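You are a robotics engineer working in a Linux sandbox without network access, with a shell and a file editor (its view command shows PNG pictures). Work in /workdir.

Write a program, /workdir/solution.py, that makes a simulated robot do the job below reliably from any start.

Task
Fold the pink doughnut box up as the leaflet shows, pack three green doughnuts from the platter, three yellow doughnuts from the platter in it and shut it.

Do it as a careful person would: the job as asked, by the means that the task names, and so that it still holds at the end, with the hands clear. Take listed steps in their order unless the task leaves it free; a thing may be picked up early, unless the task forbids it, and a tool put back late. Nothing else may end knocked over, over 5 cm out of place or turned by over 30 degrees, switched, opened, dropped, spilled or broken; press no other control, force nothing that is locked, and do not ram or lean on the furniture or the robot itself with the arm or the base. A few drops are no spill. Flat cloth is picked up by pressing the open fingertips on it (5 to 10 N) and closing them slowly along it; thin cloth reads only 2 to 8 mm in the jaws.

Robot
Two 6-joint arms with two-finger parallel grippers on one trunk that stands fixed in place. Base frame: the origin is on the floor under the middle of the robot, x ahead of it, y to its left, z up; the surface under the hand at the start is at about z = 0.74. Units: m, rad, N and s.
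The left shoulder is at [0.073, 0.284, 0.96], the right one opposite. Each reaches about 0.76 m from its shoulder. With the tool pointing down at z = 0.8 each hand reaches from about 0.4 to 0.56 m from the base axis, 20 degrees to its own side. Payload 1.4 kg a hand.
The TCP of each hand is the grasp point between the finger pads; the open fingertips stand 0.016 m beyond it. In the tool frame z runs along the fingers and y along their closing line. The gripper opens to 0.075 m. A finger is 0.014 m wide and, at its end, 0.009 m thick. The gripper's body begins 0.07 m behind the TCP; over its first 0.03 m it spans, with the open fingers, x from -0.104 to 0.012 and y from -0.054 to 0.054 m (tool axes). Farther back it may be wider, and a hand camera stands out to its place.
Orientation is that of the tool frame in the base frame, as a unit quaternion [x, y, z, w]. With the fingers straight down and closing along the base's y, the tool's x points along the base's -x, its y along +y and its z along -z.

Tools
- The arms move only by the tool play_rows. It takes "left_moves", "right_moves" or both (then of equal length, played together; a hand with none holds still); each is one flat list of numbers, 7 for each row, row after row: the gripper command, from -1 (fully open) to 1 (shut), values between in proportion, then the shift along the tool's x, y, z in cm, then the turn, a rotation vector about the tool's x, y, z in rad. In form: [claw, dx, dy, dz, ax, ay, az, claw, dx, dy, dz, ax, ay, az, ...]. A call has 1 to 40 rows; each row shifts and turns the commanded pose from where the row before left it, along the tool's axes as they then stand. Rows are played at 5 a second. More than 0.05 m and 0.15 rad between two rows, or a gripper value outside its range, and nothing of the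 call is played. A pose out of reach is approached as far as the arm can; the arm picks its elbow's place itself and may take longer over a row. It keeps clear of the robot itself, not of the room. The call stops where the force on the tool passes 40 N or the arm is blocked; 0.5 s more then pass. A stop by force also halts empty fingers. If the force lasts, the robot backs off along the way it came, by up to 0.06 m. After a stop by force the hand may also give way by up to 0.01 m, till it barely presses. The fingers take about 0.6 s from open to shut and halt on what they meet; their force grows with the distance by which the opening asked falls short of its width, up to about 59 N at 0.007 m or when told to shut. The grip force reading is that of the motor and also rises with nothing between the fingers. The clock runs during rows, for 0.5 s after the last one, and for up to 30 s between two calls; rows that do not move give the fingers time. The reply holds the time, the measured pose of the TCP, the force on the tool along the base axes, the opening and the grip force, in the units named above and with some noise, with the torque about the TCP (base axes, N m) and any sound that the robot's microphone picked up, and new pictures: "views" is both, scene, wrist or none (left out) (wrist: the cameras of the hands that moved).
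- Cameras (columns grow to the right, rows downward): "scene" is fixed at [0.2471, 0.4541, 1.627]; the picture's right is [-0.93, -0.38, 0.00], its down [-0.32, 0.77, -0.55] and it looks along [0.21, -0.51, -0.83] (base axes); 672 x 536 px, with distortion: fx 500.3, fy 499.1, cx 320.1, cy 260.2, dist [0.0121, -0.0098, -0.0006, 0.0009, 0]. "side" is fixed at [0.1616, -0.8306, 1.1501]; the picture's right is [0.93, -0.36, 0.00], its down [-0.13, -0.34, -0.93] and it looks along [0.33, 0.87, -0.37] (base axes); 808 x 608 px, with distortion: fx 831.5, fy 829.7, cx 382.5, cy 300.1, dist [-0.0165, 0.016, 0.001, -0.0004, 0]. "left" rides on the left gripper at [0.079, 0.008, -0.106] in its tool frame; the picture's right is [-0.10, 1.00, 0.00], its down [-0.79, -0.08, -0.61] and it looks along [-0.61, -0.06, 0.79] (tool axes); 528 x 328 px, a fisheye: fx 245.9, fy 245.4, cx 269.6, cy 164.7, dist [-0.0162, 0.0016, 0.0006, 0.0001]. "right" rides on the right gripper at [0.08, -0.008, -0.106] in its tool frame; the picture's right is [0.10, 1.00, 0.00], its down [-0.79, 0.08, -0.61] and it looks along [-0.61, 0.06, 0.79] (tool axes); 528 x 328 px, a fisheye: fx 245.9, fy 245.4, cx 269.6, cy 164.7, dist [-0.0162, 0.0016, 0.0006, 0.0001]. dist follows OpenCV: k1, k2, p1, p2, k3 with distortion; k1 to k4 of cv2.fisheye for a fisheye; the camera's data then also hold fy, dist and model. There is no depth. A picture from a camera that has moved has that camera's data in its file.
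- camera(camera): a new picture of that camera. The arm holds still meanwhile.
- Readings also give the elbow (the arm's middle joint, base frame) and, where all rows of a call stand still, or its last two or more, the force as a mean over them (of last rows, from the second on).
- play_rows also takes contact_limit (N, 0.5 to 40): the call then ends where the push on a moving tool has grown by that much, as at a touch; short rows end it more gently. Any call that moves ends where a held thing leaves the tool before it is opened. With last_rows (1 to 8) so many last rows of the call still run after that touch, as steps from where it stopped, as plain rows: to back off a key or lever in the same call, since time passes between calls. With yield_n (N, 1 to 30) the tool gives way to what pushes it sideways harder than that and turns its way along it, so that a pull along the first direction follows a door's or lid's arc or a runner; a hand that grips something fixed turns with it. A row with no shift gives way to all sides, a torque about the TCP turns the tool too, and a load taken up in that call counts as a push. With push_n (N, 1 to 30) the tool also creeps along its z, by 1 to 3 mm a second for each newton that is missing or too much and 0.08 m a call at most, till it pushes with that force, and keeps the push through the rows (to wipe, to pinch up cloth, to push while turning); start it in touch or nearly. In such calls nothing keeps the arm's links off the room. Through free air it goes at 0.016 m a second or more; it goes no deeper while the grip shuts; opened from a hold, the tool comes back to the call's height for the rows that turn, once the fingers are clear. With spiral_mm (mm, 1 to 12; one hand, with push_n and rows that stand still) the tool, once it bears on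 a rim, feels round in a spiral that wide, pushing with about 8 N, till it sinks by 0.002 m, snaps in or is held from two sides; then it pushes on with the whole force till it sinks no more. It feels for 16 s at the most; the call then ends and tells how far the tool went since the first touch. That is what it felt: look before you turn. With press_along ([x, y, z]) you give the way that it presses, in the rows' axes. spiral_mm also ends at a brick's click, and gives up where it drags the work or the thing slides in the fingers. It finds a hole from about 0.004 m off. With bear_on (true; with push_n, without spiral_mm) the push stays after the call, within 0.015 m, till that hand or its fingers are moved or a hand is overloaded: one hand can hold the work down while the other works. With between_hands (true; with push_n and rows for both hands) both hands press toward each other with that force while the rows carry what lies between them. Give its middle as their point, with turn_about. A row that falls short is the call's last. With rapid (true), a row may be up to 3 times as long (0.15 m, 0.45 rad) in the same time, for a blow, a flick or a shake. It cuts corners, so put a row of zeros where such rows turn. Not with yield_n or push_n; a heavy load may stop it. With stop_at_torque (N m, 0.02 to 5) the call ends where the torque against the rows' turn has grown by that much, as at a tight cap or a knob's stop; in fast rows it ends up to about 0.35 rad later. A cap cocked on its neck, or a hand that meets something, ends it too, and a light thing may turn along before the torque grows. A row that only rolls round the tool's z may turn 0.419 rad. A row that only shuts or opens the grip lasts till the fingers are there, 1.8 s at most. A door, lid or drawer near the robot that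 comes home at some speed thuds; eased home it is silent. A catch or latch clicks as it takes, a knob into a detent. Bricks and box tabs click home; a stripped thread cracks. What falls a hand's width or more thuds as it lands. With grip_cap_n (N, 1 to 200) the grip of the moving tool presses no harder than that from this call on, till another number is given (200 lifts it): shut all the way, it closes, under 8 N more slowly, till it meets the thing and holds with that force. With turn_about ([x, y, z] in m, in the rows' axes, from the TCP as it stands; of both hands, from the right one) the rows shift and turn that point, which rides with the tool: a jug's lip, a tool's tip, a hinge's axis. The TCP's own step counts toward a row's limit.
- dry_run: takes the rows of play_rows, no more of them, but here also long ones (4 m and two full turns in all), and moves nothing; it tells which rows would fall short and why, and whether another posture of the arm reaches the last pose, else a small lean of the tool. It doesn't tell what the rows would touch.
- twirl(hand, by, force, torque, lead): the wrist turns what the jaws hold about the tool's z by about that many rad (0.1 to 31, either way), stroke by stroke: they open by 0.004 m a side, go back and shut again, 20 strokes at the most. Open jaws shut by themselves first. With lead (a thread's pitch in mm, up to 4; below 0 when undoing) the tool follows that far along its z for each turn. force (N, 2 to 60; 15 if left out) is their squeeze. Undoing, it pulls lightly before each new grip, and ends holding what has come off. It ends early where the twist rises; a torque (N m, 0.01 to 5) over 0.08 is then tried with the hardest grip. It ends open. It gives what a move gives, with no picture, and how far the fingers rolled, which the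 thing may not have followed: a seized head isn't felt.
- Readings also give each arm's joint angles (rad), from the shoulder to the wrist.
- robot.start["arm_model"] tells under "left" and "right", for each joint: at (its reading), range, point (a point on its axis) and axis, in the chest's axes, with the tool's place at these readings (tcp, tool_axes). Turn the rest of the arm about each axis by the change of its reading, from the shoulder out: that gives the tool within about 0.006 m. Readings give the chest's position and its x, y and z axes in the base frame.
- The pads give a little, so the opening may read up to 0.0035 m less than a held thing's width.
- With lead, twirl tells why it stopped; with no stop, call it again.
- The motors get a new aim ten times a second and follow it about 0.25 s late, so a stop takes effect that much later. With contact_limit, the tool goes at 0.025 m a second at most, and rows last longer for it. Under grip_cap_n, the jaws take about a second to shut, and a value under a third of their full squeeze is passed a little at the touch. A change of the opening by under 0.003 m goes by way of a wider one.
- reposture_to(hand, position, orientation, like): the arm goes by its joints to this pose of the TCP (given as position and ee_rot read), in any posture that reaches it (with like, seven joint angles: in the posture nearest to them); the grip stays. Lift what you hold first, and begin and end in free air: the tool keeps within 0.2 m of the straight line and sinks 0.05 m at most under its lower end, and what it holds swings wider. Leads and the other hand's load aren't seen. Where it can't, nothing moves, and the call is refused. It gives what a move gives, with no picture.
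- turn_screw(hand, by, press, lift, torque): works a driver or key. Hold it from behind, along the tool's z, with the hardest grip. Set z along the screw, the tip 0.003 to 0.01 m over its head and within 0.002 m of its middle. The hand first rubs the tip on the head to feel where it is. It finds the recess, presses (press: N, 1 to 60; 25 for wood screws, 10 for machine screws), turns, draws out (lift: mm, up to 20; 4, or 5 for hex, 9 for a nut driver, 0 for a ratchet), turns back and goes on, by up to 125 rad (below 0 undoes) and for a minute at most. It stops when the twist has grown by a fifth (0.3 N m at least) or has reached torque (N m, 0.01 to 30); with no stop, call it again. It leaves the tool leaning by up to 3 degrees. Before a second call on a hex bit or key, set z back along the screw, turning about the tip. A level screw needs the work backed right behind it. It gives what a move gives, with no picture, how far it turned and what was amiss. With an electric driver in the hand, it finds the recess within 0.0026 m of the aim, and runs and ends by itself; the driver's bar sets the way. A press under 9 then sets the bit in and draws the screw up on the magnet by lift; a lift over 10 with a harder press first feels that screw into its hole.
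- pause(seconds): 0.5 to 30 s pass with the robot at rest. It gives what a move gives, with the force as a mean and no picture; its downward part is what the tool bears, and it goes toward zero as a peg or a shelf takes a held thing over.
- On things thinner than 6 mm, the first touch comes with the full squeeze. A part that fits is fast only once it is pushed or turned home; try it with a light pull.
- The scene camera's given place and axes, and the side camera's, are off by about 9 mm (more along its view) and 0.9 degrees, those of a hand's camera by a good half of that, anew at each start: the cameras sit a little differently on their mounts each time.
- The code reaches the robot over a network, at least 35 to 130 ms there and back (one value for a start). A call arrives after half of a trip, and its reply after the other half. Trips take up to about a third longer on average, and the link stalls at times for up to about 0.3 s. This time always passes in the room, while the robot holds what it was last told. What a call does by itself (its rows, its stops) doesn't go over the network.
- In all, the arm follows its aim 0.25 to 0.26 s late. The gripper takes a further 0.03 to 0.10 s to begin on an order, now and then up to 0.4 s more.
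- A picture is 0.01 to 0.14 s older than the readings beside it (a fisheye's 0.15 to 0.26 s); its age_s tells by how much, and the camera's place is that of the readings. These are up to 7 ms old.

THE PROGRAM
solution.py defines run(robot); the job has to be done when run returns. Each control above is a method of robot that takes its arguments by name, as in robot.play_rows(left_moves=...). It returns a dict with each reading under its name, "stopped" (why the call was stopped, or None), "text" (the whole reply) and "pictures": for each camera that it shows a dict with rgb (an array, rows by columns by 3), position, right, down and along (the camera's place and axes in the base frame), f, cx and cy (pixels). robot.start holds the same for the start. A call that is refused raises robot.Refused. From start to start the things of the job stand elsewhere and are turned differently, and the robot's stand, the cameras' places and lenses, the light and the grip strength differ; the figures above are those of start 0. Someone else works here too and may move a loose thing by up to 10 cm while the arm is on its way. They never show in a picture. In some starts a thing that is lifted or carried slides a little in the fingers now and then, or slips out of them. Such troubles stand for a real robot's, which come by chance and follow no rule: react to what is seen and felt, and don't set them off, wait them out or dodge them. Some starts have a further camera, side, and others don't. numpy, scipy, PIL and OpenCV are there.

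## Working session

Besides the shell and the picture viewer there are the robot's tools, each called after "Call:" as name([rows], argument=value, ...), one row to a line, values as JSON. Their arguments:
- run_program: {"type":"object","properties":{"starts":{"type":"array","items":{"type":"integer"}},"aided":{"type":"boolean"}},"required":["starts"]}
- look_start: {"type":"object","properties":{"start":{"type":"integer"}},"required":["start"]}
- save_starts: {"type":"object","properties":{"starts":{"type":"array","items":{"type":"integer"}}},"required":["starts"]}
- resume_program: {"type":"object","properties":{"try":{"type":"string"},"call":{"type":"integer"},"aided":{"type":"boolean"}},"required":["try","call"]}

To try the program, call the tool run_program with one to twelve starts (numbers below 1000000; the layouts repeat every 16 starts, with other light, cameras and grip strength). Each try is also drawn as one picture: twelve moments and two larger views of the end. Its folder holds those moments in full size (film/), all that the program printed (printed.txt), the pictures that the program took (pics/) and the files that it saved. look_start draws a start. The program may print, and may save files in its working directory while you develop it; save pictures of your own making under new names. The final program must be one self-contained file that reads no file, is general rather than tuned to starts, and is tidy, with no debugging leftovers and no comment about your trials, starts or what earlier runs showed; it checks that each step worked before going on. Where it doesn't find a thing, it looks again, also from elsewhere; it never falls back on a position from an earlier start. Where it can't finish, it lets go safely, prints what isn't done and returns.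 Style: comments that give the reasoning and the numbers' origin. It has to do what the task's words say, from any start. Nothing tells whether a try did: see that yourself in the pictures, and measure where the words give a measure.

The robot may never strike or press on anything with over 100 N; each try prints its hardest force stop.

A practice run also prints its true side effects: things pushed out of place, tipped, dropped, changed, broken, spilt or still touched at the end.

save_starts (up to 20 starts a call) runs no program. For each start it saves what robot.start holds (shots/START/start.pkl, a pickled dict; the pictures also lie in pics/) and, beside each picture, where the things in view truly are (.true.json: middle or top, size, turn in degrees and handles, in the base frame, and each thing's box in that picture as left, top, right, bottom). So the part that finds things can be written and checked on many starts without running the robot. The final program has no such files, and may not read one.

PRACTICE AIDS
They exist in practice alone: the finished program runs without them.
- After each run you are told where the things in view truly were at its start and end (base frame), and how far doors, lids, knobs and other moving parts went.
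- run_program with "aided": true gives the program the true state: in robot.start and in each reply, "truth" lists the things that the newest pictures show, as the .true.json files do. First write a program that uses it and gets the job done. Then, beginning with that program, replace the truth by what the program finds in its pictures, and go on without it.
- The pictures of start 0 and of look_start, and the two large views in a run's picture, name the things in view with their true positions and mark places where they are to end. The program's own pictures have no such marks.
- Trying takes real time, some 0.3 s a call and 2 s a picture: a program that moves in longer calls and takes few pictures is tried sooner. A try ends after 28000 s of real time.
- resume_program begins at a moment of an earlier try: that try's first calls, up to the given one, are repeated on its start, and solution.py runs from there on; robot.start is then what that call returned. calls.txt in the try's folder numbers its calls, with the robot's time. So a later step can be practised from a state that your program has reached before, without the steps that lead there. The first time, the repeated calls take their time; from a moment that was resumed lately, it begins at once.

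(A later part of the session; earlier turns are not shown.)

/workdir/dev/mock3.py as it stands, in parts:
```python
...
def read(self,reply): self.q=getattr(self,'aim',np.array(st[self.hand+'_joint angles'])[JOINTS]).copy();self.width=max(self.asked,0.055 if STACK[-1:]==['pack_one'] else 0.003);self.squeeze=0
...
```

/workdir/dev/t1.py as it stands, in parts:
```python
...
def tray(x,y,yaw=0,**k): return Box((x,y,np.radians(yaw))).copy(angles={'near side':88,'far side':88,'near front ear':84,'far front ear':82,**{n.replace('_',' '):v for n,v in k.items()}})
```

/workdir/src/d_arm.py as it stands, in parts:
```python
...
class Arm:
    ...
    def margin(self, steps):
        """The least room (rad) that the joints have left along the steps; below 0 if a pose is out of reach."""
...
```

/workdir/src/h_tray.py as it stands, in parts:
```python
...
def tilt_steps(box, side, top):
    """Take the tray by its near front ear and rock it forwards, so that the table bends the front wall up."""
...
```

```bash
cd /workdir && cat src/d_arm.py src/b_box.py; cat dev/t1.py; cat dev/mock3.py | head -80
```

```text
# ----------------------------------------------------------------------------- the arms

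JOINTS = [0, 1, 3, 4, 5, 6]  # the third reading is a dummy
# N m per rad of lag, and the lag (rad) that dry friction leaves, both measured by pressing on the table.
STIFFNESS = np.array([80.0, 80, 80, 10, 10, 10])
FRICTION = np.array([0.004, 0.013, 0.011, 0.008, 0.007, 0.006])
OPEN = 0.075
# What calibration may find, as typical value and spread: 6 zero offsets of the joints (rad),
# their give under load (rad per N m), and shift and turn of the camera on its mount.
TYPICAL = np.r_[np.zeros(6), 0, 0.0015, 0.0005, 0.005, 0.005, 0, np.zeros(6)]
SPREAD = np.r_[[0.04] * 6, 1e-5, 0.0006, 0.0006, 0.003, 0.003, 1e-5, [0.004] * 3, [0.006] * 3]


def hand_points(width):
    """Points of the fingers and the camera in the tool's frame, as measured on pictures of the other hand.
    A finger's outer flank flares by 22 degrees; its edge on the camera's side is straight, the other runs out in a fin."""
    points = [(x, y, -0.09) for x in (0.06, 0.1) for y in (-0.025, 0.025)]
    for s in np.arange(0, 0.072, 0.004):
        thick, fin = np.clip(0.002 + 0.4 * s, 0.009, 0.026), -np.interp(s, (0, 0.046, 0.071), (0.007, 0.04, 0.1))
        section = ((0.007, 0), (0.007, thick), (-0.007, thick), (fin, 0.009), (fin, 0), (fin / 2, 0))
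        points += [(x, side * (width / 2 + y), 0.016 - s) for x, y in section for side in (-1, 1)]
    return np.array(points)


class Step:
    """A pose for the tool, with the opening to ask for and a force (N) to exert at a point, in the world's axes."""

    def __init__(self, T, width=None, force=(0, 0, 0), point=None):
        self.T, self.width = T, width
        force = np.asarray(force, float)
        lever = np.zeros(3) if point is None else point - T[:3, 3]
        self.wrench = np.r_[force, np.cross(lever, force)]

    def moved(self, M):
        step = Step(M @ self.T, self.width)
        step.wrench = (self.wrench.reshape(2, 3) @ M[:3, :3].T).ravel()
        return step


class Arm:
    def __init__(self, hand, start):
        self.hand = hand
        model, chest = start["arm_model"][hand], np.array(start["chest position"])
        self.zero, self.range = np.array(model["at"])[JOINTS], np.array(model["range"])[JOINTS]
        self.points, self.axes = np.array(model["point"])[JOINTS] + chest, unit(np.array(model["axis"])[JOINTS])
        U, _, V = np.linalg.svd(np.array(model["tool_axes"]).T)
        self.home = pose(np.array(model["tcp"]) + chest, U @ V)
        self.mount = inv(self.home) @ View(start["pictures"][hand]).T
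        self.fitted = TYPICAL.copy()
        self.asked, self.adrift = OPEN, False
        self.read(start)
        self.restart()

    def read(self, reply):
        self.q = np.array(reply[self.hand + "_joint angles"])[JOINTS]
        self.width = reply[self.hand + "_grip_width"]

    def restart(self):
        """After a stop the robot commands the pose that the arm has."""
        self.aim, self.command = self.q.copy(), self.q.copy()
        self.lead, self.wrench = np.zeros(6), np.zeros(6)

    def chain(self, q):
        """Tool pose, and a point and the axis of each joint, as the motors reckon them."""
        T, points, axes = np.eye(4), np.empty((6, 3)), np.empty((6, 3))
        for i in range(6):
            points[i], axes[i] = T[:3, :3] @ self.points[i] + T[:3, 3], T[:3, :3] @ self.axes[i]
            T = T @ turn_about(self.points[i], self.axes[i], q[i] - self.zero[i])
        return T @ self.home, points, axes

    def torques(self, q, wrench):
        T, points, axes = self.chain(q)
        return np.cross(axes, T[:3, 3] - points) @ wrench[:3] + axes @ wrench[3:]

    def weight(self, q):
        """Gravity's torque on the joints, from rough masses of the links (kg)."""
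        T, P, A = self.chain(q)
        centres = np.array([(P[1] + P[2]) / 2, (P[2] + P[3]) / 2, (P[3] + P[4]) / 2, P[5], P[5] + 0.05 * T[:3, 2]])
        masses = np.triu(np.ones((6, 5)), -1) * [1.2, 1.0, 0.45, 0.4, 0.7]
        moments = masses @ centres - masses.sum(1)[:, None] * P
        return -9.81 * (moments[:, 1] * A[:, 0] - moments[:, 0] * A[:, 1])

    def error(self, q, wrench=np.zeros(6), fitted=None):
        """What the joints' true angles differ by from their readings."""
        fitted = self.fitted if fitted is None else fitted
        return fitted[:6] + fitted[6:12] * (self.weight(q) - self.torques(q, wrench))

    def pose(self, q=None):
        """Where the tool truly is now, or would be at the readings q."""
        q = self.q if q is None else q
        return self.chain(q + self.error(q, self.wrench))[0]

    def camera(self, q):
        return self.pose(q) @ self.mount @ nudge(self.fitted[12:])

    def solve(self, T, q=None, wrench=np.zeros(6)):
        """Readings at which the tool truly has the pose T, and the miss (m) left by the joints' limits."""
        q = self.guess(T) if q is None else q
        low, high = self.range[:, 0] + 0.02, self.range[:, 1] - 0.02
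        for i in range(25):
            if i < 3 or i % 4 == 0:
                error = self.error(q, wrench)
            now, points, axes = self.chain(q + error)
            miss = np.r_[T[:3, 3] - now[:3, 3], 0.2 * rotvec(T[:3, :3] @ now[:3, :3].T)]
            if np.linalg.norm(miss) < 5e-5:
                break
            J = np.r_[np.cross(axes, now[:3, 3] - points).T, 0.2 * axes.T]
            change = np.linalg.solve(J.T @ J + 1e-4 * np.eye(6), J.T @ miss)
            J[:, ((q <= low) & (change < 0)) | ((q >= high) & (change > 0))] = 0
            change = np.linalg.solve(J.T @ J + 1e-4 * np.eye(6), J.T @ miss)
            q = np.clip(q + change * min(1, 0.4 / (np.abs(change).max() + 1e-9)), low, high)
        return q, np.linalg.norm(miss)

    def margin(self, steps):
        """The least room (rad) that the joints have left along the steps; below 0 if a pose is out of reach."""
        q, least = None, 0.25
        for step in steps:
            q, miss = self.solve(step.T, q, step.wrench)
            command = q + self.torques(q, step.wrench) / STIFFNESS
            room = min((command - self.range[:, 0]).min(), (self.range[:, 1] - command).min())
            least = min(least, room if miss < 0.0005 else -miss)
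        return least

    def choose(self, options, plan):
        """The option whose steps, plan(option), suit the arm best (the first of equals), and its margin."""
        margins = [self.margin(plan(option)) for option in options]
        return options[int(np.argmax(margins))], max(margins)

    def guess(self, T):
        """An elbow-up posture that faces the pose, to start the solver from."""
        heading = np.arctan2(*(T[:3, 3] - 0.15 * T[:3, 2] - self.points[0])[1::-1])
        q = np.array([-heading, 0.7, 1.2, 1.1, np.pi / 2, 0.0])
        level = self.chain(q)[0]
        q[5] = np.clip(np.arctan2(level[:3, 1] @ T[:3, 0], level[:3, 0] @ T[:3, 0]) * (self.axes[5] @ self.home[:3, 2]),
                       *self.range[5])
        return q

    def row(self, q, wrench):
        """The row that leads the joints to q. They are springs with friction, so the command runs ahead."""
        self.lead = np.clip(self.lead + 3 * (q - self.aim), -FRICTION, FRICTION)
        command = q + self.lead + self.torques(q, wrench) / STIFFNESS
        command = np.clip(command, self.range[:, 0] + 0.004, self.range[:, 1] - 0.004)
        rows, before = [], self.chain(self.command)[0]
        after = self.chain(command)[0]
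        change = inv(before) @ after
        count = int(max(np.linalg.norm(change[:3, 3]) / 0.049, np.linalg.norm(rotvec(change[:3, :3])) / 0.148)) + 1
        for k in range(count):
            change = inv(blend(before, after, k / count)) @ blend(before, after, (k + 1) / count)
            rows.append([1 - 2 * self.asked / OPEN, *(100 * change[:3, 3]), *rotvec(change[:3, :3])])
        self.aim, self.command, self.wrench = q, command, wrench
        return rows

    def rows_to(self, q):
        """Rows for a move through free air, straight in the joints, so that none meets its limit."""
        begin, A, B = self.aim, self.chain(self.aim)[0], self.chain(q)[0]
        count = int(max(np.linalg.norm(A[:3, 3] - B[:3, 3]) / 0.035, np.linalg.norm(rotvec(A[:3, :3].T @ B[:3, :3])) / 0.12,
                        np.abs(q - begin).max() / 0.14)) + 1
        return [r for k in range(count) for r in self.row(begin + (q - begin) * (k + 1) / count, np.zeros(6))]

    def rows_along(self, steps, pace):
        """Rows through the steps in straight lines, `pace` metres a row."""
        rows, A = [], self.pose(self.aim)
        for step in steps:
            before = self.wrench
            count = int(max(np.linalg.norm(step.T[:3, 3] - A[:3, 3]) / pace, np.linalg.norm(step.wrench - before) / 5,
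                            np.linalg.norm(rotvec(A[:3, :3].T @ step.T[:3, :3])) / 0.12)) + 1
            # The opening changes in one go, since a change under 3 mm would loosen the jaws on the way.
            if step.width is not None:
                self.asked = float(np.clip(step.width, 0, OPEN))
            for k in range(1, count + 1):
                wrench = before + (step.wrench - before) * k / count
                rows += self.row(self.solve(blend(A, step.T, k / count), self.aim, wrench)[0], wrench)
            A = step.T
        return rows

    def holds_card(self):
        """Shut on the card, the jaws read 2 to 3 mm; shut on nothing, 0.1."""
        return 0.0008 < self.width < 0.007

    def tips(self):
        return apply(self.pose(), (0, 0, 0.015))
# ----------------------------------------------------------------------------- the box
# Box frame: origin on the table under the middle of the bottom, y towards the lid, x to the far side.
# All sizes were measured on pictures of the flat blank. The card is 3 mm thick and hinges at half of that.

CARD = 0.003


def mirrored(half):
    return half + [(-x, y) for x, y in half[::-1]]


def panel_table():
    """name: (parent, a point of the hinge, direction from the hinge out along the panel, outline)."""
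    table = {
        "bottom": (None, (0, 0), (0, 1), mirrored([(0.109, -0.082), (0.109, 0.081)])),
        "front wall": ("bottom", (0, -0.082), (0, -1), mirrored([(0.108, -0.131), (0.108, -0.082)])),
        "wall top": ("front wall", (0, -0.131), (0, -1), mirrored([(0.106, -0.138), (0.107, -0.131)])),
        "inner wall": ("wall top", (0, -0.138), (0, -1), mirrored([(0.1032, -0.1832), (0.106, -0.138)])),
        "back wall": ("bottom", (0, 0.081), (0, 1), mirrored([(0.108, 0.081), (0.108, 0.131)])),
        "lid": ("back wall", (0, 0.131), (0, 1), mirrored([(0.104, 0.131), (0.104, 0.283)])),
        "lid flap": ("lid", (0, 0.283), (0, 1), mirrored([(0.1003, 0.283), (0.0879, 0.3255)])),
    }
    ear = [(0.110, 0.079), (0.155, 0.079), (0.155, 0.1178), (0.1455, 0.1364), (0.110, 0.1364)]
    wing = [(0.104, 0.133), (0.1161, 0.1404), (0.127, 0.1515), (0.1367, 0.1657), (0.1453, 0.1833),
            (0.1453, 0.2622), (0.104, 0.2787)]
    side = [(0.109, -0.078), (0.1577, -0.078), (0.1577, 0.078), (0.109, 0.078)]
    for name, sx in (("far", 1), ("near", -1)):
        table[name + " side"] = ("bottom", (sx * 0.109, 0), (sx, 0), [(sx * x, y) for x, y in side[::sx]])
        table[name + " wing"] = ("lid", (sx * 0.104, 0.22), (sx, 0), [(sx * x, y) for x, y in wing[::sx]])
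        for end, sy in (("front", -1), ("back", 1)):
            table[f"{name} {end} ear"] = (name + " side", (sx * 0.132, sy * 0.079), (0, sy),
                                          [(sx * x, sy * y) for x, y in ear[::sx * sy]])
    return table


class Panel:
    def __init__(self, parent, hinge, out, outline):
        self.parent = parent
        self.hinge = np.array([*hinge, CARD / 2])
        self.out = np.array([*out, 0.0])
        self.axis = np.cross(self.out, UP)  # a positive turn about it raises the panel
        self.outline = np.array([(x, y, CARD / 2) for x, y in outline])  # anticlockwise
        self.normals = unit(np.cross(np.roll(self.outline, -1, 0) - self.outline, UP))
        self.length = ((self.outline - self.hinge) @ self.out).max()
        # Points for the edge search, every 6 mm, leaving out the corners.
        points, normals = [], []
        for a, b, n in zip(self.outline, np.roll(self.outline, -1, 0), self.normals):
            size = np.linalg.norm(b - a)
            count = int((size - 0.006) / 0.006)
            for k in range(count):
                points.append(a + (b - a) * (0.003 + (k + 0.5) / count * (size - 0.006)) / size)
                normals.append(n)
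        self.points, self.point_normals = np.array(points), np.array(normals)

    def beyond(self, P):
        """How far points in the blank's plane lie outside the outline."""
        return (P @ self.normals.T - (self.outline * self.normals).sum(1)).max(-1)


PANELS = {name: Panel(*entry) for name, entry in panel_table().items()}
HINGES = [name for name in PANELS if name != "bottom"]
# Which of each panel's points lie on a cut edge rather than on a crease.
CUT = {name: np.all([other.beyond(p.points) > 0.0012 for key, other in PANELS.items()
                     if key == p.parent or other.parent == name], axis=0) for name, p in PANELS.items()}


class Box:
    """What is known of the box: its place on the table and each crease's angle (degrees, 0 = flat)."""

    def __init__(self, place, z=TABLE):
        self.place = np.array(place, float)  # x, y, yaw
        self.z = z
        self.angle = dict.fromkeys(HINGES, 0.0)

    def copy(self, place=None, angles=()):
        twin = Box(self.place if place is None else place, self.z)
        twin.angle = {**self.angle, **dict(angles)}
        return twin

    @property
    def yaw(self):
        return np.degrees(self.place[2])

    @property
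    def T(self):
        return on_table(*self.place, self.z)

    def frames(self):
        """For each panel the pose that carries its points from the flat blank to the world."""
        frames = {"bottom": self.T}
        for name in HINGES:
            p = PANELS[name]
            frames[name] = frames[p.parent] @ turn_about(p.hinge, p.axis, np.radians(self.angle[name]))
        return frames

    def motion(self, place):
        """What carries the box to that place."""
        return on_table(*place, self.z) @ inv(self.T)

    def edge_points(self):
        frames = self.frames()
        return np.concatenate([apply(frames[name], p.points) for name, p in PANELS.items()])

    def clearance(self, P):
        """Distance of each point from the card."""
        frames, out = self.frames(), []
        for name, p in PANELS.items():
            local = apply(inv(frames[name]), P)
            out.append(np.hypot(np.maximum(p.beyond(local), 0), local[..., 2] - CARD / 2))
        return np.min(out, axis=0) - CARD / 2


def first_hit(frames, eye, rays):
    """Distance along each ray to the nearest panel, inf if there is none."""
    best = np.full(len(rays), np.inf)
    for name, p in PANELS.items():
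        back = inv(frames[name])
        o, d = apply(back, eye), rays @ back[:3, :3].T
        t = (CARD / 2 - o[2]) / np.where(np.abs(d[:, 2]) < 1e-9, 1e-9, d[:, 2])
        hit = (p.beyond(o + t[:, None] * d) < 0.0005) & (t > 0) & (t < best)
        best[hit] = t[hit]
    return best
import sys,runpy,pickle,numpy as np
S=runpy.run_path('/workdir/solution.py');G=S['run'].__globals__;globals().update({k:v for k,v in G.items() if not k.startswith('__')})
st=pickle.load(open('/workdir/shots/0/start.pkl','rb'));L=Arm('left',st);R=Arm('right',st)
def tray(x,y,yaw=0,**k): return Box((x,y,np.radians(yaw))).copy(angles={'near side':88,'far side':88,'near front ear':84,'far front ear':82,**{n.replace('_',' '):v for n,v in k.items()}})
"""offline run against a stand-in robot: catches python errors, checks reach"""
import sys,os,runpy,pickle,json,numpy as np
S=runpy.run_path('/workdir/solution.py');G=S['run'].__globals__;globals().update({k:v for k,v in G.items() if not k.startswith('__')})
n=int(sys.argv[1]);st=pickle.load(open(f'/workdir/shots/{n}/start.pkl','rb'))
things=sum([json.load(open(f'/workdir/shots/{n}/pics/000_{c}.true.json'))['things'] for c in('right','left','scene')],[]);T=truth(dict(truth=things))
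class Mock:
    class Refused(Exception): pass
    def __init__(s): s.start=st;s.r=dict(st,text='')
    def play_rows(s,**k):
        for h in('left','right'):
            for r in np.reshape(k.get(h+'_moves',[]),(-1,7)):
                if np.linalg.norm(r[1:4])>5 or np.linalg.norm(r[4:])>0.15 or abs(r[0])>1: print('MOCK bad row',r)
        s.r['clock']+=0.5+0.2*len(k.get('left_moves') or k['right_moves'])/7
        if STACK[-1:]==['seat']: return dict(s.r,text='heard: click, click')
        return dict(s.r)
    def pause(s,**k): return dict(s.r)
def read(self,reply): self.q=getattr(self,'aim',np.array(st[self.hand+'_joint angles'])[JOINTS]).copy();self.width=max(self.asked,0.055 if STACK[-1:]==['pack_one'] else 0.003);self.squeeze=0
Arm.read=read
def look(g,arm,ranges=(),drift=0):
    for k in ranges:
        if g.box.angle[k]<5: g.box.angle[k]=18
    return True
Rig.look=look
def calibrate(g): g.box=Box(T['box']);g.goto(g.left,Step(placed((0.27,0.3,0.94),hand_down(0)),OPEN));return [1]
Rig.calibrate=calibrate;Rig.view=lambda g,a:a
def room(s,*a): s.front,s.back,s.rim=FRONT[n],BACK[n],None
Room.__init__=room
def see(g,arm):
    if not g.doughnuts: g.doughnuts=[Doughnut({'g':'green','y':'yellow'}[c],np.array(p),1) for c,p in {(c,tuple(p)) for c,p,_ in T['nuts']}];g.all=list(g.doughnuts)
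    for d in g.all:
        if d not in g.doughnuts: d.place=apply(arm.pose(),GRIP);d.place[2]=0.755;g.doughnuts.append(d);say('    put',arm.hand,mm(apply(inv(g.box.T),d.place)),'axes',mm(arm.pose()[:3,2]),mm(arm.pose()[:3,0]))
Rig.see_doughnuts=see
_solve=Arm.solve;_along=Arm.rows_along
def along(a,steps,pace):
    r=_along(a,steps,pace);e=gap(a.pose(a.aim),steps[-1].T)
    if e>0.003: say(f'    MISS {STACK} {e*1e3:.0f}')
    return r
Arm.rows_along=along
os.makedirs(f'/tmp/mock_start{n}',exist_ok=True);os.chdir(f'/tmp/mock_start{n}');open('log.txt','w')
S['run'](Mock())
```

```bash
cd /workdir && cat src/c_view.py
```

```text
# ----------------------------------------------------------------------------- pictures

class View:
    """One picture with its lens and the camera's pose T (columns: right, down, along, place)."""

    def __init__(self, picture):
        self.rgb = np.asarray(picture["rgb"])
        self.T = pose(picture["position"], np.array([picture[k] for k in ("right", "down", "along")]).T)
        self.focal = np.array([picture["f"], picture.get("fy", picture["f"])])
        self.centre = np.array([picture["cx"], picture["cy"]])
        self.dist = np.array(picture.get("dist", [0] * 5), float)
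        self.fisheye = picture.get("model") == "fisheye"
        smooth = cv2.GaussianBlur(self.rgb.astype(np.float32), (0, 0), 0.7)
        self.light = smooth.mean(2)
        # Red against green tells the card from the grey table whatever the brightness.
        self.pink = (smooth[..., 0] - smooth[..., 1]) / (smooth[..., 0] + smooth[..., 1] + 30)
        self.smooth = smooth
        self.dark = 0.33 * np.percentile(self.light, 80)  # fingers, arms and floor are darker than this

    def project(self, P, T=None):
        T = self.T if T is None else T
        x, y, z = np.moveaxis((P - T[:3, 3]) @ T[:3, :3], -1, 0)
        k = self.dist
        if self.fisheye:
            r = np.hypot(x, y) + 1e-12
            t = np.arctan2(r, z)
            scale = t * np.polyval([*k[3::-1], 1], t * t) / r
            u, v = x * scale, y * scale
        else:
            a, b = x / np.maximum(z, 1e-3), y / np.maximum(z, 1e-3)
            r2 = np.minimum(a * a + b * b, 1.5)
            scale = 1 + r2 * (k[0] + r2 * (k[1] + r2 * k[4]))
            u = a * scale + 2 * k[2] * a * b + k[3] * (r2 + 2 * a * a)
            v = b * scale + k[2] * (r2 + 2 * b * b) + 2 * k[3] * a * b
        return np.stack([u, v], -1) * self.focal + self.centre

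    def rays(self, uv, T=None):
        T = self.T if T is None else T
        p = (np.asarray(uv, float) - self.centre) / self.focal
        r = np.linalg.norm(p, axis=-1, keepdims=True) + 1e-12
        if self.fisheye:
            t = r
            for _ in range(3):
                t = r / np.polyval([*self.dist[3::-1], 1], t * t)
            d = np.concatenate([p / r * np.sin(t), np.cos(t)], -1)
        else:
            d = np.concatenate([p / (1 + r * r * (self.dist[0] + r * r * self.dist[1])), np.ones_like(r)], -1)
        return unit(d) @ T[:3, :3].T

    @staticmethod
    def sample(image, uv, outside=0.0):
        return map_coordinates(image, [uv[..., 1], uv[..., 0]], order=1, cval=outside)

    def fingertips(self, expected):
        """Pixel of each dark finger's end near where it is expected, or NaN where the ground is too dark."""
        found = np.full((2, 2), np.nan)
        grey = self.rgb.astype(np.float32).mean(2)
        for i, (u, v) in enumerate(expected.astype(int) - 18):
            patch = cv2.resize(grey[v:v + 48, u:u + 36], None, fx=4, fy=4, interpolation=cv2.INTER_CUBIC)
            dark, bright = np.percentile(patch, [3, 60])
            if bright - dark < 35:
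                continue
            _, labels, stats, _ = cv2.connectedComponentsWithStats((patch < (dark + bright) / 2).astype(np.uint8))
            rows, cols = np.nonzero(labels == 1 + stats[1:, cv2.CC_STAT_AREA].argmax())
            if rows.min() > 2:
                found[i] = u + (cols[rows < rows.min() + 4].mean() + 0.5) / 4 - 0.5, v + rows.min() / 4 - 0.5
        return found


def card_mask(view):
    """+1 where the picture shows pink card, -1 where it shows something else, 0 where it is too dark to tell."""
    r, g, b = np.moveaxis(view.smooth, -1, 0)
    lit = view.light > view.dark
    grey = np.median(view.pink[lit & (view.pink < np.percentile(view.pink[lit], 50))])
    # Icing and dough are reddish too, but lack blue.
    card = (view.pink > grey + 0.07) & (b > 0.72 * g)
    return np.where(lit, np.where(card, 1.0, -1.0), 0.0).astype(np.float32)


def search_box(view, box, yaws):
    """Place of the box as it is folded, by sliding its silhouette over the picture as thrown on the table,
    and how well that matches (0..1)."""
    cell, half = 0.005, 100
    xs, ys = np.arange(-0.3, 1.15, cell), np.arange(-0.65, 1.1, cell)
    ground = np.stack([*np.meshgrid(xs, ys, indexing="ij"), np.full((len(xs), len(ys)), box.z)], -1)
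    seen = view.sample(card_mask(view), view.project(ground)).astype(np.float32)
    eye, trial, best = view.T[:3, 3], box.copy(), (-1.0, None)
    for yaw in yaws:
        trial.place[2] = yaw
        shape, frames = np.zeros((2 * half + 1,) * 2, np.uint8), trial.frames()
        for name, p in PANELS.items():
            rays = apply(frames[name], p.outline) - eye
            thrown = eye + rays * (eye[2] - box.z) / np.maximum(-rays[:, 2:], 0.02)
            cv2.fillPoly(shape, [np.round((thrown[:, :2] - box.place[:2])[:, ::-1] / cell + half).astype(int)], 1)
        rim = cv2.dilate(shape, np.ones((9, 9), np.uint8)) - shape
        score = cv2.matchTemplate(seen, shape / np.float32(2 * shape.sum()) - rim / np.float32(2 * rim.sum()), cv2.TM_CCORR)
        i, j = np.unravel_index(score.argmax(), score.shape)
        if score[i, j] > best[0]:
            best = (float(score[i, j]), np.array([xs[i + half], ys[j + half], yaw]))
    return best[1], best[0]


class Outline:
    """The stretches of the box's edges where a camera should see the pink end, and where it does.
    It ends against the background, and on both sides of a cut edge, which shows the pale inside of the card."""

    def __init__(self, view, T, box, reach):
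        frames, eye = box.frames(), T[:3, 3]
        names = np.concatenate([[name] * len(p.points) for name, p in PANELS.items()])
        local, cut = np.concatenate([p.points for p in PANELS.values()]), np.concatenate(list(CUT.values()))
        world = box.edge_points()
        outward = np.concatenate([p.point_normals @ frames[name][:3, :3].T for name, p in PANELS.items()])
        upward = np.concatenate([np.tile(frames[name][:3, 2], (len(p.points), 1)) for name, p in PANELS.items()])
        face = np.sign(((eye - world) * upward).sum(1))[:, None]  # the one that is turned to the camera
        rim = face * upward * 0.4 * CARD
        near, far = view.project(world + rim, T), view.project(world - rim, T)
        tangent = unit(view.project(world + rim + 0.001 * np.cross(upward, outward), T) - near)
        normal = np.c_[tangent[:, 1], -tangent[:, 0]]
        facing = ((eye - world) * outward).sum(1) > 0
        away = view.project(world + rim + 0.001 * outward - facing[:, None] * rim, T) - near
        normal *= np.sign((away * normal).sum(1))[:, None]
        probe = world - rim + 0.001 * outward - eye
        pale = cut & facing & (((far - near) * normal).sum(1) > 2)
        pale &= first_hit(frames, eye, unit(probe)) > np.linalg.norm(probe, axis=1) - 0.001

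        def card(uv):
            return np.isfinite(first_hit(frames, eye, view.rays(uv, T)))

        # The foot of a panel seen edge-on would be mistaken for its top.
        distinct = cut | (np.linalg.norm(near[:, None] - near[pale], axis=-1).min(1, initial=99) > reach + 7)
        keep = np.r_[distinct & card(near - 4 * normal) & (pale | ~card(near + 4 * normal)), pale & card(far + 4 * normal)]
        uv, normal, tangent = np.r_[near, far], np.r_[normal, -normal], np.r_[tangent, tangent]
        keep &= (uv > 4).all(1) & (uv < np.array(view.rgb.shape[1::-1]) - 5).all(1)
        uv, normal, tangent = uv[keep], normal[keep], tangent[keep]
        local, names = np.r_[local + face * UP * 0.4 * CARD, local - face * UP * 0.4 * CARD][keep], np.r_[names, names][keep]

        steps = np.arange(-reach - 3, reach + 3.01, 0.5)
        lines = uv[:, None] + normal[:, None] * steps[None, :, None] + np.multiply.outer([-2, 0, 2], tangent)[:, :, None]
        pink, light = view.sample(view.pink, lines, np.nan).mean(0), view.sample(view.light, lines).mean(0)
        drop = np.nan_to_num(pink[:, :-6] - pink[:, 6:])
        drop[np.minimum(light[:, :-6], light[:, 6:]) < view.dark] = 0
        k, i = np.clip(drop.argmax(1), 1, drop.shape[1] - 2), np.arange(len(uv))
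        a, b, c = drop[i, k - 1], drop[i, k], drop[i, k + 1]
        offset = steps[k + 3] + 0.5 * np.clip(0.5 * (a - c) / np.minimum(a - 2 * b + c, -1e-6), -1, 1)
        found = (b > 0.035) & (light[i, np.minimum(k + 9, len(steps) - 1)] > view.dark)
        self.expected = int((light[:, len(steps) // 2 - 6:len(steps) // 2 + 7].min(1) > view.dark).sum())
        self.view, self.normal = view, normal[found]
        self.uv = (uv + normal * offset[:, None])[found]
        self.local, self.names = local[found], names[found]
        self.groups = {name: self.names == name for name in set(self.names)}

    def misfit(self, T, frames):
        """Pixels by which each stretch of the model lies off the edge found."""
        world = np.empty_like(self.local)
        for name, members in self.groups.items():
            world[members] = apply(frames[name], self.local[members])
        return ((self.view.project(world, T) - self.uv) * self.normal).sum(1)


def locate_camera(view, box):
    """Camera pose that lays the box's outline on the picture, its covariance, and the share of the outline met."""
    T, frames = view.T, box.frames()
    for reach in (30, 20, 12, 8, 5, 3, 3):
        outline = Outline(view, T, box, reach)
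        if len(outline.uv) < 25:
            return T, None, 0.0
        for _ in range(3):
            r, J = jacobian(lambda x: outline.misfit(T @ nudge(x), frames), np.zeros(6))
            w = 1 / (1 + (r / (0.15 * reach)) ** 2)
            normal = J.T @ (J * w[:, None])
            T = T @ nudge(-np.linalg.solve(normal + np.diag([1e4] * 3 + [1e3] * 3) * reach / 3, J.T @ (w * r)))
    # Neighbouring edge points err together, hence a whole pixel of doubt for each.
    return T, np.linalg.inv(normal + 1e-3 * np.eye(6)), (np.abs(r) < 1).sum() / max(outline.expected, 1)


def track(view, box, free, drift, reaches):
    """Fit the box's place (doubt: `drift` metres) and the creases in `free` (name: doubt in degrees) to the picture.
    Returns the new box, the share of its outline that was met, and the doubt left in each free angle."""
    # A calibrated hand camera is good to about a millimetre and 0.2 degrees.
    spread = np.r_[drift, drift, 5 * drift, [0.001] * 3, [0.003] * 3, list(free.values())]
    x = np.zeros(len(spread))

    def state(x):
        change = x * spread
        trial = box.copy(box.place + change[:3], {name: box.angle[name] + d for name, d in zip(free, change[9:])})
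        return view.T @ nudge(change[3:9]), trial

    def misfit(x):
        T, trial = state(x)
        return outline.misfit(T, trial.frames())

    for reach in reaches:
        outline = Outline(view, *state(x), reach)
        if len(outline.uv) < 20:
            return box, 0.0, dict(free)
        for _ in range(2):
            r, J = jacobian(misfit, x, 1e-3)
            w = 1 / (1 + (r / (0.2 * reach)) ** 2) / (0.4 * reach) ** 2
            normal = J.T @ (J * w[:, None]) + np.eye(len(x))
            x = x - np.linalg.solve(normal, J.T @ (w * r) + x)
    doubt = np.sqrt(np.diag(np.linalg.inv(normal))) * spread
    share = (np.abs(misfit(x)) < 1.2).sum() / max(outline.expected, len(outline.uv), 40)
    return state(x)[1], share, dict(zip(free, doubt[9:]))


def gauge(view, box, name, low, high):
    """The angle of one crease at which most of the outline is met; of equals, the one nearest to the expected."""
    def score(angle):
        trial = box.copy(angles={name: angle})
        outline = Outline(view, view.T, trial, 4)
        met = (np.abs(outline.misfit(view.T, trial.frames())) < 3).sum()
        return met - 0.4 * outline.expected - 0.02 * abs(angle - box.angle[name])

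    return max(np.arange(low, high + 1, 2.5), key=score)


def follow(view, box, loose, ranges, drift):
    """Like track, for a box that may have been moved far. `ranges` gives the bounds of the angles that are unknown."""
    def fit(trial, reaches):
        # A wide search also meets wrong edges, so it may move the box but not bend it.
        trial = track(view, trial, {}, drift, reaches)[0]
        for name, bounds in ranges.items():
            trial = trial.copy(angles={name: gauge(view, trial, name, *bounds)})
        return track(view, trial, {**loose, **dict.fromkeys(ranges, 8)}, drift, (7, 5, 4, 3))

    found = max(fit(box, (6,)), fit(box, (20, 12, 7)), key=lambda found: found[1])
    if found[1] < 0.7:
        place, _ = search_box(view, box, box.place[2] + np.radians(np.arange(-48, 49, 4)))
        other = fit(box.copy(place), (12, 7))
        if other[1] > found[1] + 0.08:
            found = other
    return found


# ----------------------------------------------------------------------------- doughnuts
# They are 56 mm across and 23 mm high with a 14 mm hole, so their middle lies about 15 mm over the table,
# on the platter as in the box. The icing is seen some 5 mm above that.

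RING, TUBE, MIDDLE = 0.0165, 0.0115, 0.015


class Doughnut:
    def __init__(self, colour, place, match):
        self.colour, self.place, self.match = colour, place, match

    def clearance(self, P):
        d = P - self.place
        return np.hypot(np.hypot(d[..., 0], d[..., 1]) - RING, d[..., 2]) - TUBE


def find_doughnuts(view, z):
    """The rings of green or yellow icing that a hand camera looks down on, if their middles are at the height z."""
    cell, eye = 0.0015, view.T[:3, 3]
    reach = min(0.36, 1.5 * (eye[2] - z))  # farther out, the rings hide each other
    span = np.arange(-reach, reach, cell)
    ground = np.stack([*np.meshgrid(eye[0] + span, eye[1] + span, indexing="ij"), np.full((len(span),) * 2, z + 0.005)], -1)
    uv = view.project(ground).astype(np.float32)
    rgb = cv2.remap(view.smooth, uv[..., 0], uv[..., 1], cv2.INTER_LINEAR)
    lit = rgb.mean(2) > 0.8 * view.dark
    # Shares of red, green and blue, with the grey of the table as white.
    shares = view.smooth[view.light > view.dark][::7]
    shares = shares / shares.sum(1, keepdims=True)
    rgb = rgb / np.median(shares[np.ptp(shares, axis=1) < np.percentile(np.ptp(shares, axis=1), 20) + 0.03], axis=0)
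    r, g, b = np.moveaxis(rgb / (rgb.sum(2, keepdims=True) + 1e-6), -1, 0)
    radius = cell * np.hypot(*np.mgrid[-26:27, -26:27])
    ring, rim = (radius > 0.009) & (radius < 0.0265), (radius > 0.029) & (radius < 0.036)
    template = np.float32(ring / ring.sum() - 0.8 * rim / rim.sum())
    # A ring on blue or purple is a print on something else.
    printed = cv2.filter2D(np.float32((b > g + 0.1) & (b > r)), -1, np.float32(rim / rim.sum())) > 0.2
    found = []
    for colour, icing in (("green", (g - r > 0.045) & (g - b > 0.1)), ("yellow", (g - r < 0.03) & (g - b > 0.14))):
        score = cv2.filter2D(np.float32(icing & lit), -1, template) * ~printed
        while score.max() > 0.62:
            i, j = np.unravel_index(score.argmax(), score.shape)
            near = np.linalg.norm(ground - ground[i, j], axis=-1) < 0.04
            top = np.maximum(score - 0.9 * score[i, j], 0) * near
            found.append(Doughnut(colour, np.r_[np.tensordot(top, ground, 2)[:2] / top.sum(), z], float(score[i, j])))
            score[near] = 0
    return found
```

```bash
cd /workdir && for d in runs/083_*; do echo == $d; grep -E "latch|heard|seat|DONE 4|FAILED" $d/log.txt | cut -c1-150; done
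```

```text
== runs/083_start100
  TXT 103 heard: click, click
    104 latch r[1,-78,9] e[1,0,0] F[0,0,0] w9.5 box[9,-2,-15] ask9.4 sq4 89.6/80.3/99.9
  102 latch  at[365,195,-1]
DONE 4 roll_front call 110 t436 cpu92
== runs/083_start102
    145 latch r[-1,-79,10] e[-1,0,1] F[0,0,2] w9.3 box[0,-4,-1] ask9.4 sq6 89.6/80.0/100.4
  TXT 146 heard: click, click
    147 latch r[-1,-79,9] e[-1,0,0] F[0,0,2] w9.4 box[0,-4,-1] ask9.0 sq4 89.6/80.8/99.6
  143 latch  at[366,194,2]
DONE 4 roll_front call 152 t600 cpu124
== runs/083_start103
    120 latch r[0,-77,7] e[0,2,-2] F[0,0,1] w9.7 box[2,-4,-22] ask9.4 sq2 89.8/73.0/106.8
    122 latch r[0,-77,6] e[0,1,-2] F[0,0,0] w9.7 box[2,-3,-22] ask9.0 sq3 89.8/75.5/104.5
    125 latch r[0,-78,7] e[0,0,-2] F[0,0,-2] w9.7 box[1,-4,-22] ask8.6 sq5 89.6/78.1/101.8
    127 latch r[-1,-79,6] e[-1,-1,-2] F[0,0,-2] w8.8 box[1,-4,-22] ask8.2 sq32 89.6/79.3/101.1
    129 latch r[-1,-79,6] e[-1,-1,-3] F[0,0,-2] w9.4 box[1,-5,-22] ask7.8 sq9 89.6/79.7/100.6
  TXT 130 heard: click, click
    131 latch r[-1,-79,6] e[-1,-1,-2] F[0,0,-2] w9.2 box[1,-5,-22] ask7.4 sq14 89.6/80.2/100.2
  118 latch  at[364,193,-2]
DONE 4 roll_front call 136 t502 cpu94
== runs/083_start106
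    87 latch r[-1,-79,7] e[-1,-1,-1] F[-1,0,-1] w10.1 box[7,-4,8] ask9.4 sq6 90.0/69.3/109.3
    89 latch r[0,-79,9] e[0,0,0] F[0,0,0] w10.0 box[8,-3,8] ask9.0 sq8 89.9/69.4/109.1
    91 latch r[0,-79,10] e[0,-1,1] F[0,0,0] w9.3 box[8,-3,8] ask8.6 sq7 90.0/70.4/109.6
    93 latch r[1,-79,9] e[1,0,1] F[0,0,0] w8.8 box[9,-3,8] ask8.2 sq20 90.0/70.3/109.7
    95 latch r[1,-80,7] e[1,-1,-1] F[0,0,-1] w9.2 box[9,-3,8] ask7.8 sq9 90.0/70.4/109.7
    97 latch r[0,-79,7] e[0,-1,-1] F[0,0,-1] w8.7 box[9,-3,8] ask7.4 sq18 90.0/69.6/110.5
    101 latch r[1,-78,26] e[1,0,1] F[0,0,1] w10.0 box[10,-3,8] ask9.0 sq7 89.9/69.4/109.0
  TXT 102 heard: click, click
    103 latch r[1,-79,7] e[1,-1,-2] F[0,0,20] w9.8 box[10,-3,-9] ask9.0 sq6 89.9/81.8/98.6
  85 latch  at[365,194,-6]
DONE 4 roll_front call 108 t398 cpu81
== runs/083_start107
FAILED 1 folding the sides up Failed('the near side does not stand') 
== runs/083_start108
    99 latch r[2,-79,6] e[2,-1,-2] F[0,0,-1] w9.1 box[3,-5,-3] ask9.4 sq8 90.0/70.3/109.8
    102 latch r[-1,-77,11] e[-1,1,2] F[0,0,0] w9.2 box[3,-4,-3] ask9.0 sq6 90.0/70.4/109.7
    105 latch r[0,-77,11] e[0,1,3] F[0,0,3] w9.2 box[3,-4,-3] ask8.6 sq6 89.9/72.1/108.0
    107 latch r[0,-79,6] e[0,-1,-3] F[0,0,1] w8.6 box[3,-4,-3] ask8.2 sq36 89.8/74.7/105.5
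    109 latch r[0,-79,6] e[0,0,-2] F[0,0,1] w9.2 box[3,-5,-3] ask7.8 sq10 89.8/75.8/104.5
    111 latch r[-1,-78,6] e[-1,0,-3] F[0,0,1] w8.7 box[3,-5,-3] ask7.4 sq33 89.7/76.7/103.6
    114 latch r[1,-78,28] e[1,1,3] F[0,0,1] w9.8 box[3,-4,-3] ask9.0 sq2 89.6/77.9/101.0
  TXT 115 heard: click, click
    116 latch r[1,-80,10] e[1,-1,0] F[0,0,21] w9.4 box[4,-5,-3] ask9.0 sq5 90.1/81.6/98.8
  97 latch  at[364,193,-8]
DONE 4 roll_front call 121 t447 cpu85
```

```bash
cd /workdir && for d in runs/084_*; do echo == $d; grep -E "tilt|latch|heard|seat|DONE|FAILED|room" $d/log.txt | cut -c1-130 | head -40; done
```

```text
== runs/084_start107grep: runs/084_start107/log.txt: No such file or directory
```

```bash
cd /workdir && cat > /tmp/a.py <<'E'
exec(open('/workdir/dev/t1.py').read())
for yaw in (0,-15,15):
  print('yaw',yaw)
  for y in (0.24,0.28,0.32,0.36,0.40):
    print(y,[ '%.2f'%max(L.margin(tilt_steps(tray(x,y,yaw),s,55)[1][::7]+tilt_steps(tray(x,y,yaw),s,55)[1][-1:]) for s in (1,-1)) for x in (0.365,0.385,0.405,0.42,0.435,0.45)])
E
python3 /tmp/a.py; for d in runs/08[123]_start96 runs/08[123]_start111; do echo == $d; grep -E -B2 "tilt|room" $d/log.txt | cut -c1-130 | head -30; done
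```

```text
yaw 0
0.24 ['-0.00', '-0.00', '-0.01', '-0.01', '-0.02', '-0.02']
0.28 ['0.25', '0.24', '0.20', '0.16', '0.12', '-0.00']
0.32 ['0.25', '0.25', '0.25', '0.25', '0.25', '0.24']
0.36 ['0.25', '0.25', '0.25', '0.25', '0.25', '0.25']
0.4 ['0.25', '0.25', '0.25', '0.25', '0.25', '0.25']
yaw -15
0.24 ['0.25', '0.25', '0.25', '0.25', '0.25', '0.25']
0.28 ['0.25', '0.25', '0.25', '0.25', '0.25', '0.25']
0.32 ['0.25', '0.25', '0.25', '0.25', '0.25', '0.25']
0.36 ['0.25', '0.25', '0.25', '0.25', '0.25', '0.25']
0.4 ['0.25', '0.25', '0.25', '0.25', '0.25', '0.25']
yaw 15
0.24 ['-0.02', '-0.03', '-0.04', '-0.04', '-0.05', '-0.05']
0.28 ['-0.01', '-0.02', '-0.03', '-0.03', '-0.04', '-0.04']
0.32 ['0.14', '-0.01', '-0.01', '-0.02', '-0.02', '-0.03']
0.36 ['0.25', '0.21', '0.14', '-0.00', '-0.01', '-0.01']
0.4 ['0.25', '0.25', '0.25', '0.22', '0.17', '-0.00']
== runs/082_start96
  room 0.306/0.285 0.692/0.69 misfits [0.9 0.8 0.7 0.7 1.  0.7 0.7 0.6 0.5 0.6 0.2] z0.7390
--
    look 89 0.82 off[9,3,-4]
    look 92 0.85 off[6,3,-19]
  88 tilt  at[410,328,110] fw=12
--
  92 carry  at[395,319,-2] fs=85 fs=89
    look 97 0.89 off[8,4,-10]
  96 tilt  at[405,331,128] nfe=82
--
    look 105 0.87 off[7,4,-5]
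    look 108 0.84 off[6,3,-20]
  104 tilt  at[408,328,127]
--
    look 113 0.87 off[7,4,-11]
    look 116 0.82 off[5,3,-15]
  112 tilt  at[411,327,79] nfe=84 fw=22
== runs/082_start111
  room 0.298/0.315 0.660/0.7 misfits [0.7 0.5 0.8 0.7 1.2 0.6 0.9 0.5 0.5 0.5 0.4] z0.7398
--
    look 68 0.80 off[-4,-5,4]
  64 carry  at[386,318,11] fs=89
  68 tilt  at[369,343,280] nfe=74 ns=88 fw=12 fs=85
  72 carry  at[386,317,3] fs=89
    look 80 0.77 off[-7,-1,-10] fw28/22 ns73/87 OVERRIDE
  76 tilt  at[402,320,66] nfe=83 fw=22
```

```bash
cd /workdir && grep -E " tilt " runs/08[0-3]_*/log.txt | cut -c1-130; grep -h "room" runs/08[0-3]_*/log.txt | cut -c1-40 | sort | uniq
```

```text
runs/081_start101/log.txt:  59 tilt  at[383,293,-54] fw=28
runs/081_start105/log.txt:  63 tilt  at[377,290,13] ns=88 fw=28
runs/081_start110/log.txt:  77 tilt  at[373,289,11] ns=89 fw=28 fs=83
runs/081_start98/log.txt:  77 tilt  at[371,290,13] ns=88 fw=28
runs/082_start104/log.txt:  56 tilt  at[388,310,-56] fw=28
runs/082_start109/log.txt:  56 tilt  at[378,286,-19] fw=28
runs/082_start111/log.txt:  68 tilt  at[369,343,280] nfe=74 ns=88 fw=12 fs=85
runs/082_start111/log.txt:  76 tilt  at[402,320,66] nfe=83 fw=22
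runs/082_start96/log.txt:  88 tilt  at[410,328,110] fw=12
runs/082_start96/log.txt:  96 tilt  at[405,331,128] nfe=82
runs/082_start96/log.txt:  104 tilt  at[408,328,127]
runs/082_start96/log.txt:  112 tilt  at[411,327,79] nfe=84 fw=22
runs/082_start97/log.txt:  72 tilt  at[381,292,6] fw=28
runs/082_start99/log.txt:  72 tilt  at[382,288,-44] fw=27
runs/083_start100/log.txt:  79 tilt  at[371,293,-45] ns=89 fw=28 fs=84
runs/083_start102/log.txt:  119 tilt  at[382,290,16] fw=23
runs/083_start103/log.txt:  94 tilt  at[378,290,4] fw=28
runs/083_start106/log.txt:  66 tilt  at[378,294,-55] ns=88 fw=28
runs/083_start108/log.txt:  75 tilt  at[381,289,21] fw=24
  room 0.146/0.19 0.512/0.57 misfits [0.
  room 0.178/0.23 0.564/0.575 misfits [1
  room 0.180/0.195 0.555/0.59 misfits [0
  room 0.190/0.19 0.568/0.585 misfits [0
  room 0.190/0.205 0.564/0.59 misfits [0
  room 0.190/0.23 0.560/0.62 misfits [0.
  room 0.194/0.205 0.556/0.59 misfits [0
  room 0.198/0.2 0.556/0.59 misfits [0.2
  room 0.198/0.205 0.584/0.59 misfits [0
  room 0.202/0.19 0.572/0.59 misfits [0.
  room 0.242/0.235 0.624/0.66 misfits [0
  room 0.242/0.25 0.640/0.65 misfits [0.
  room 0.242/0.255 0.612/0.63 misfits [0
  room 0.253/0.24 0.616/0.61 misfits [0.
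  room 0.298/0.315 0.660/0.7 misfits [0.
  room 0.306/0.285 0.692/0.69 misfits [0
```

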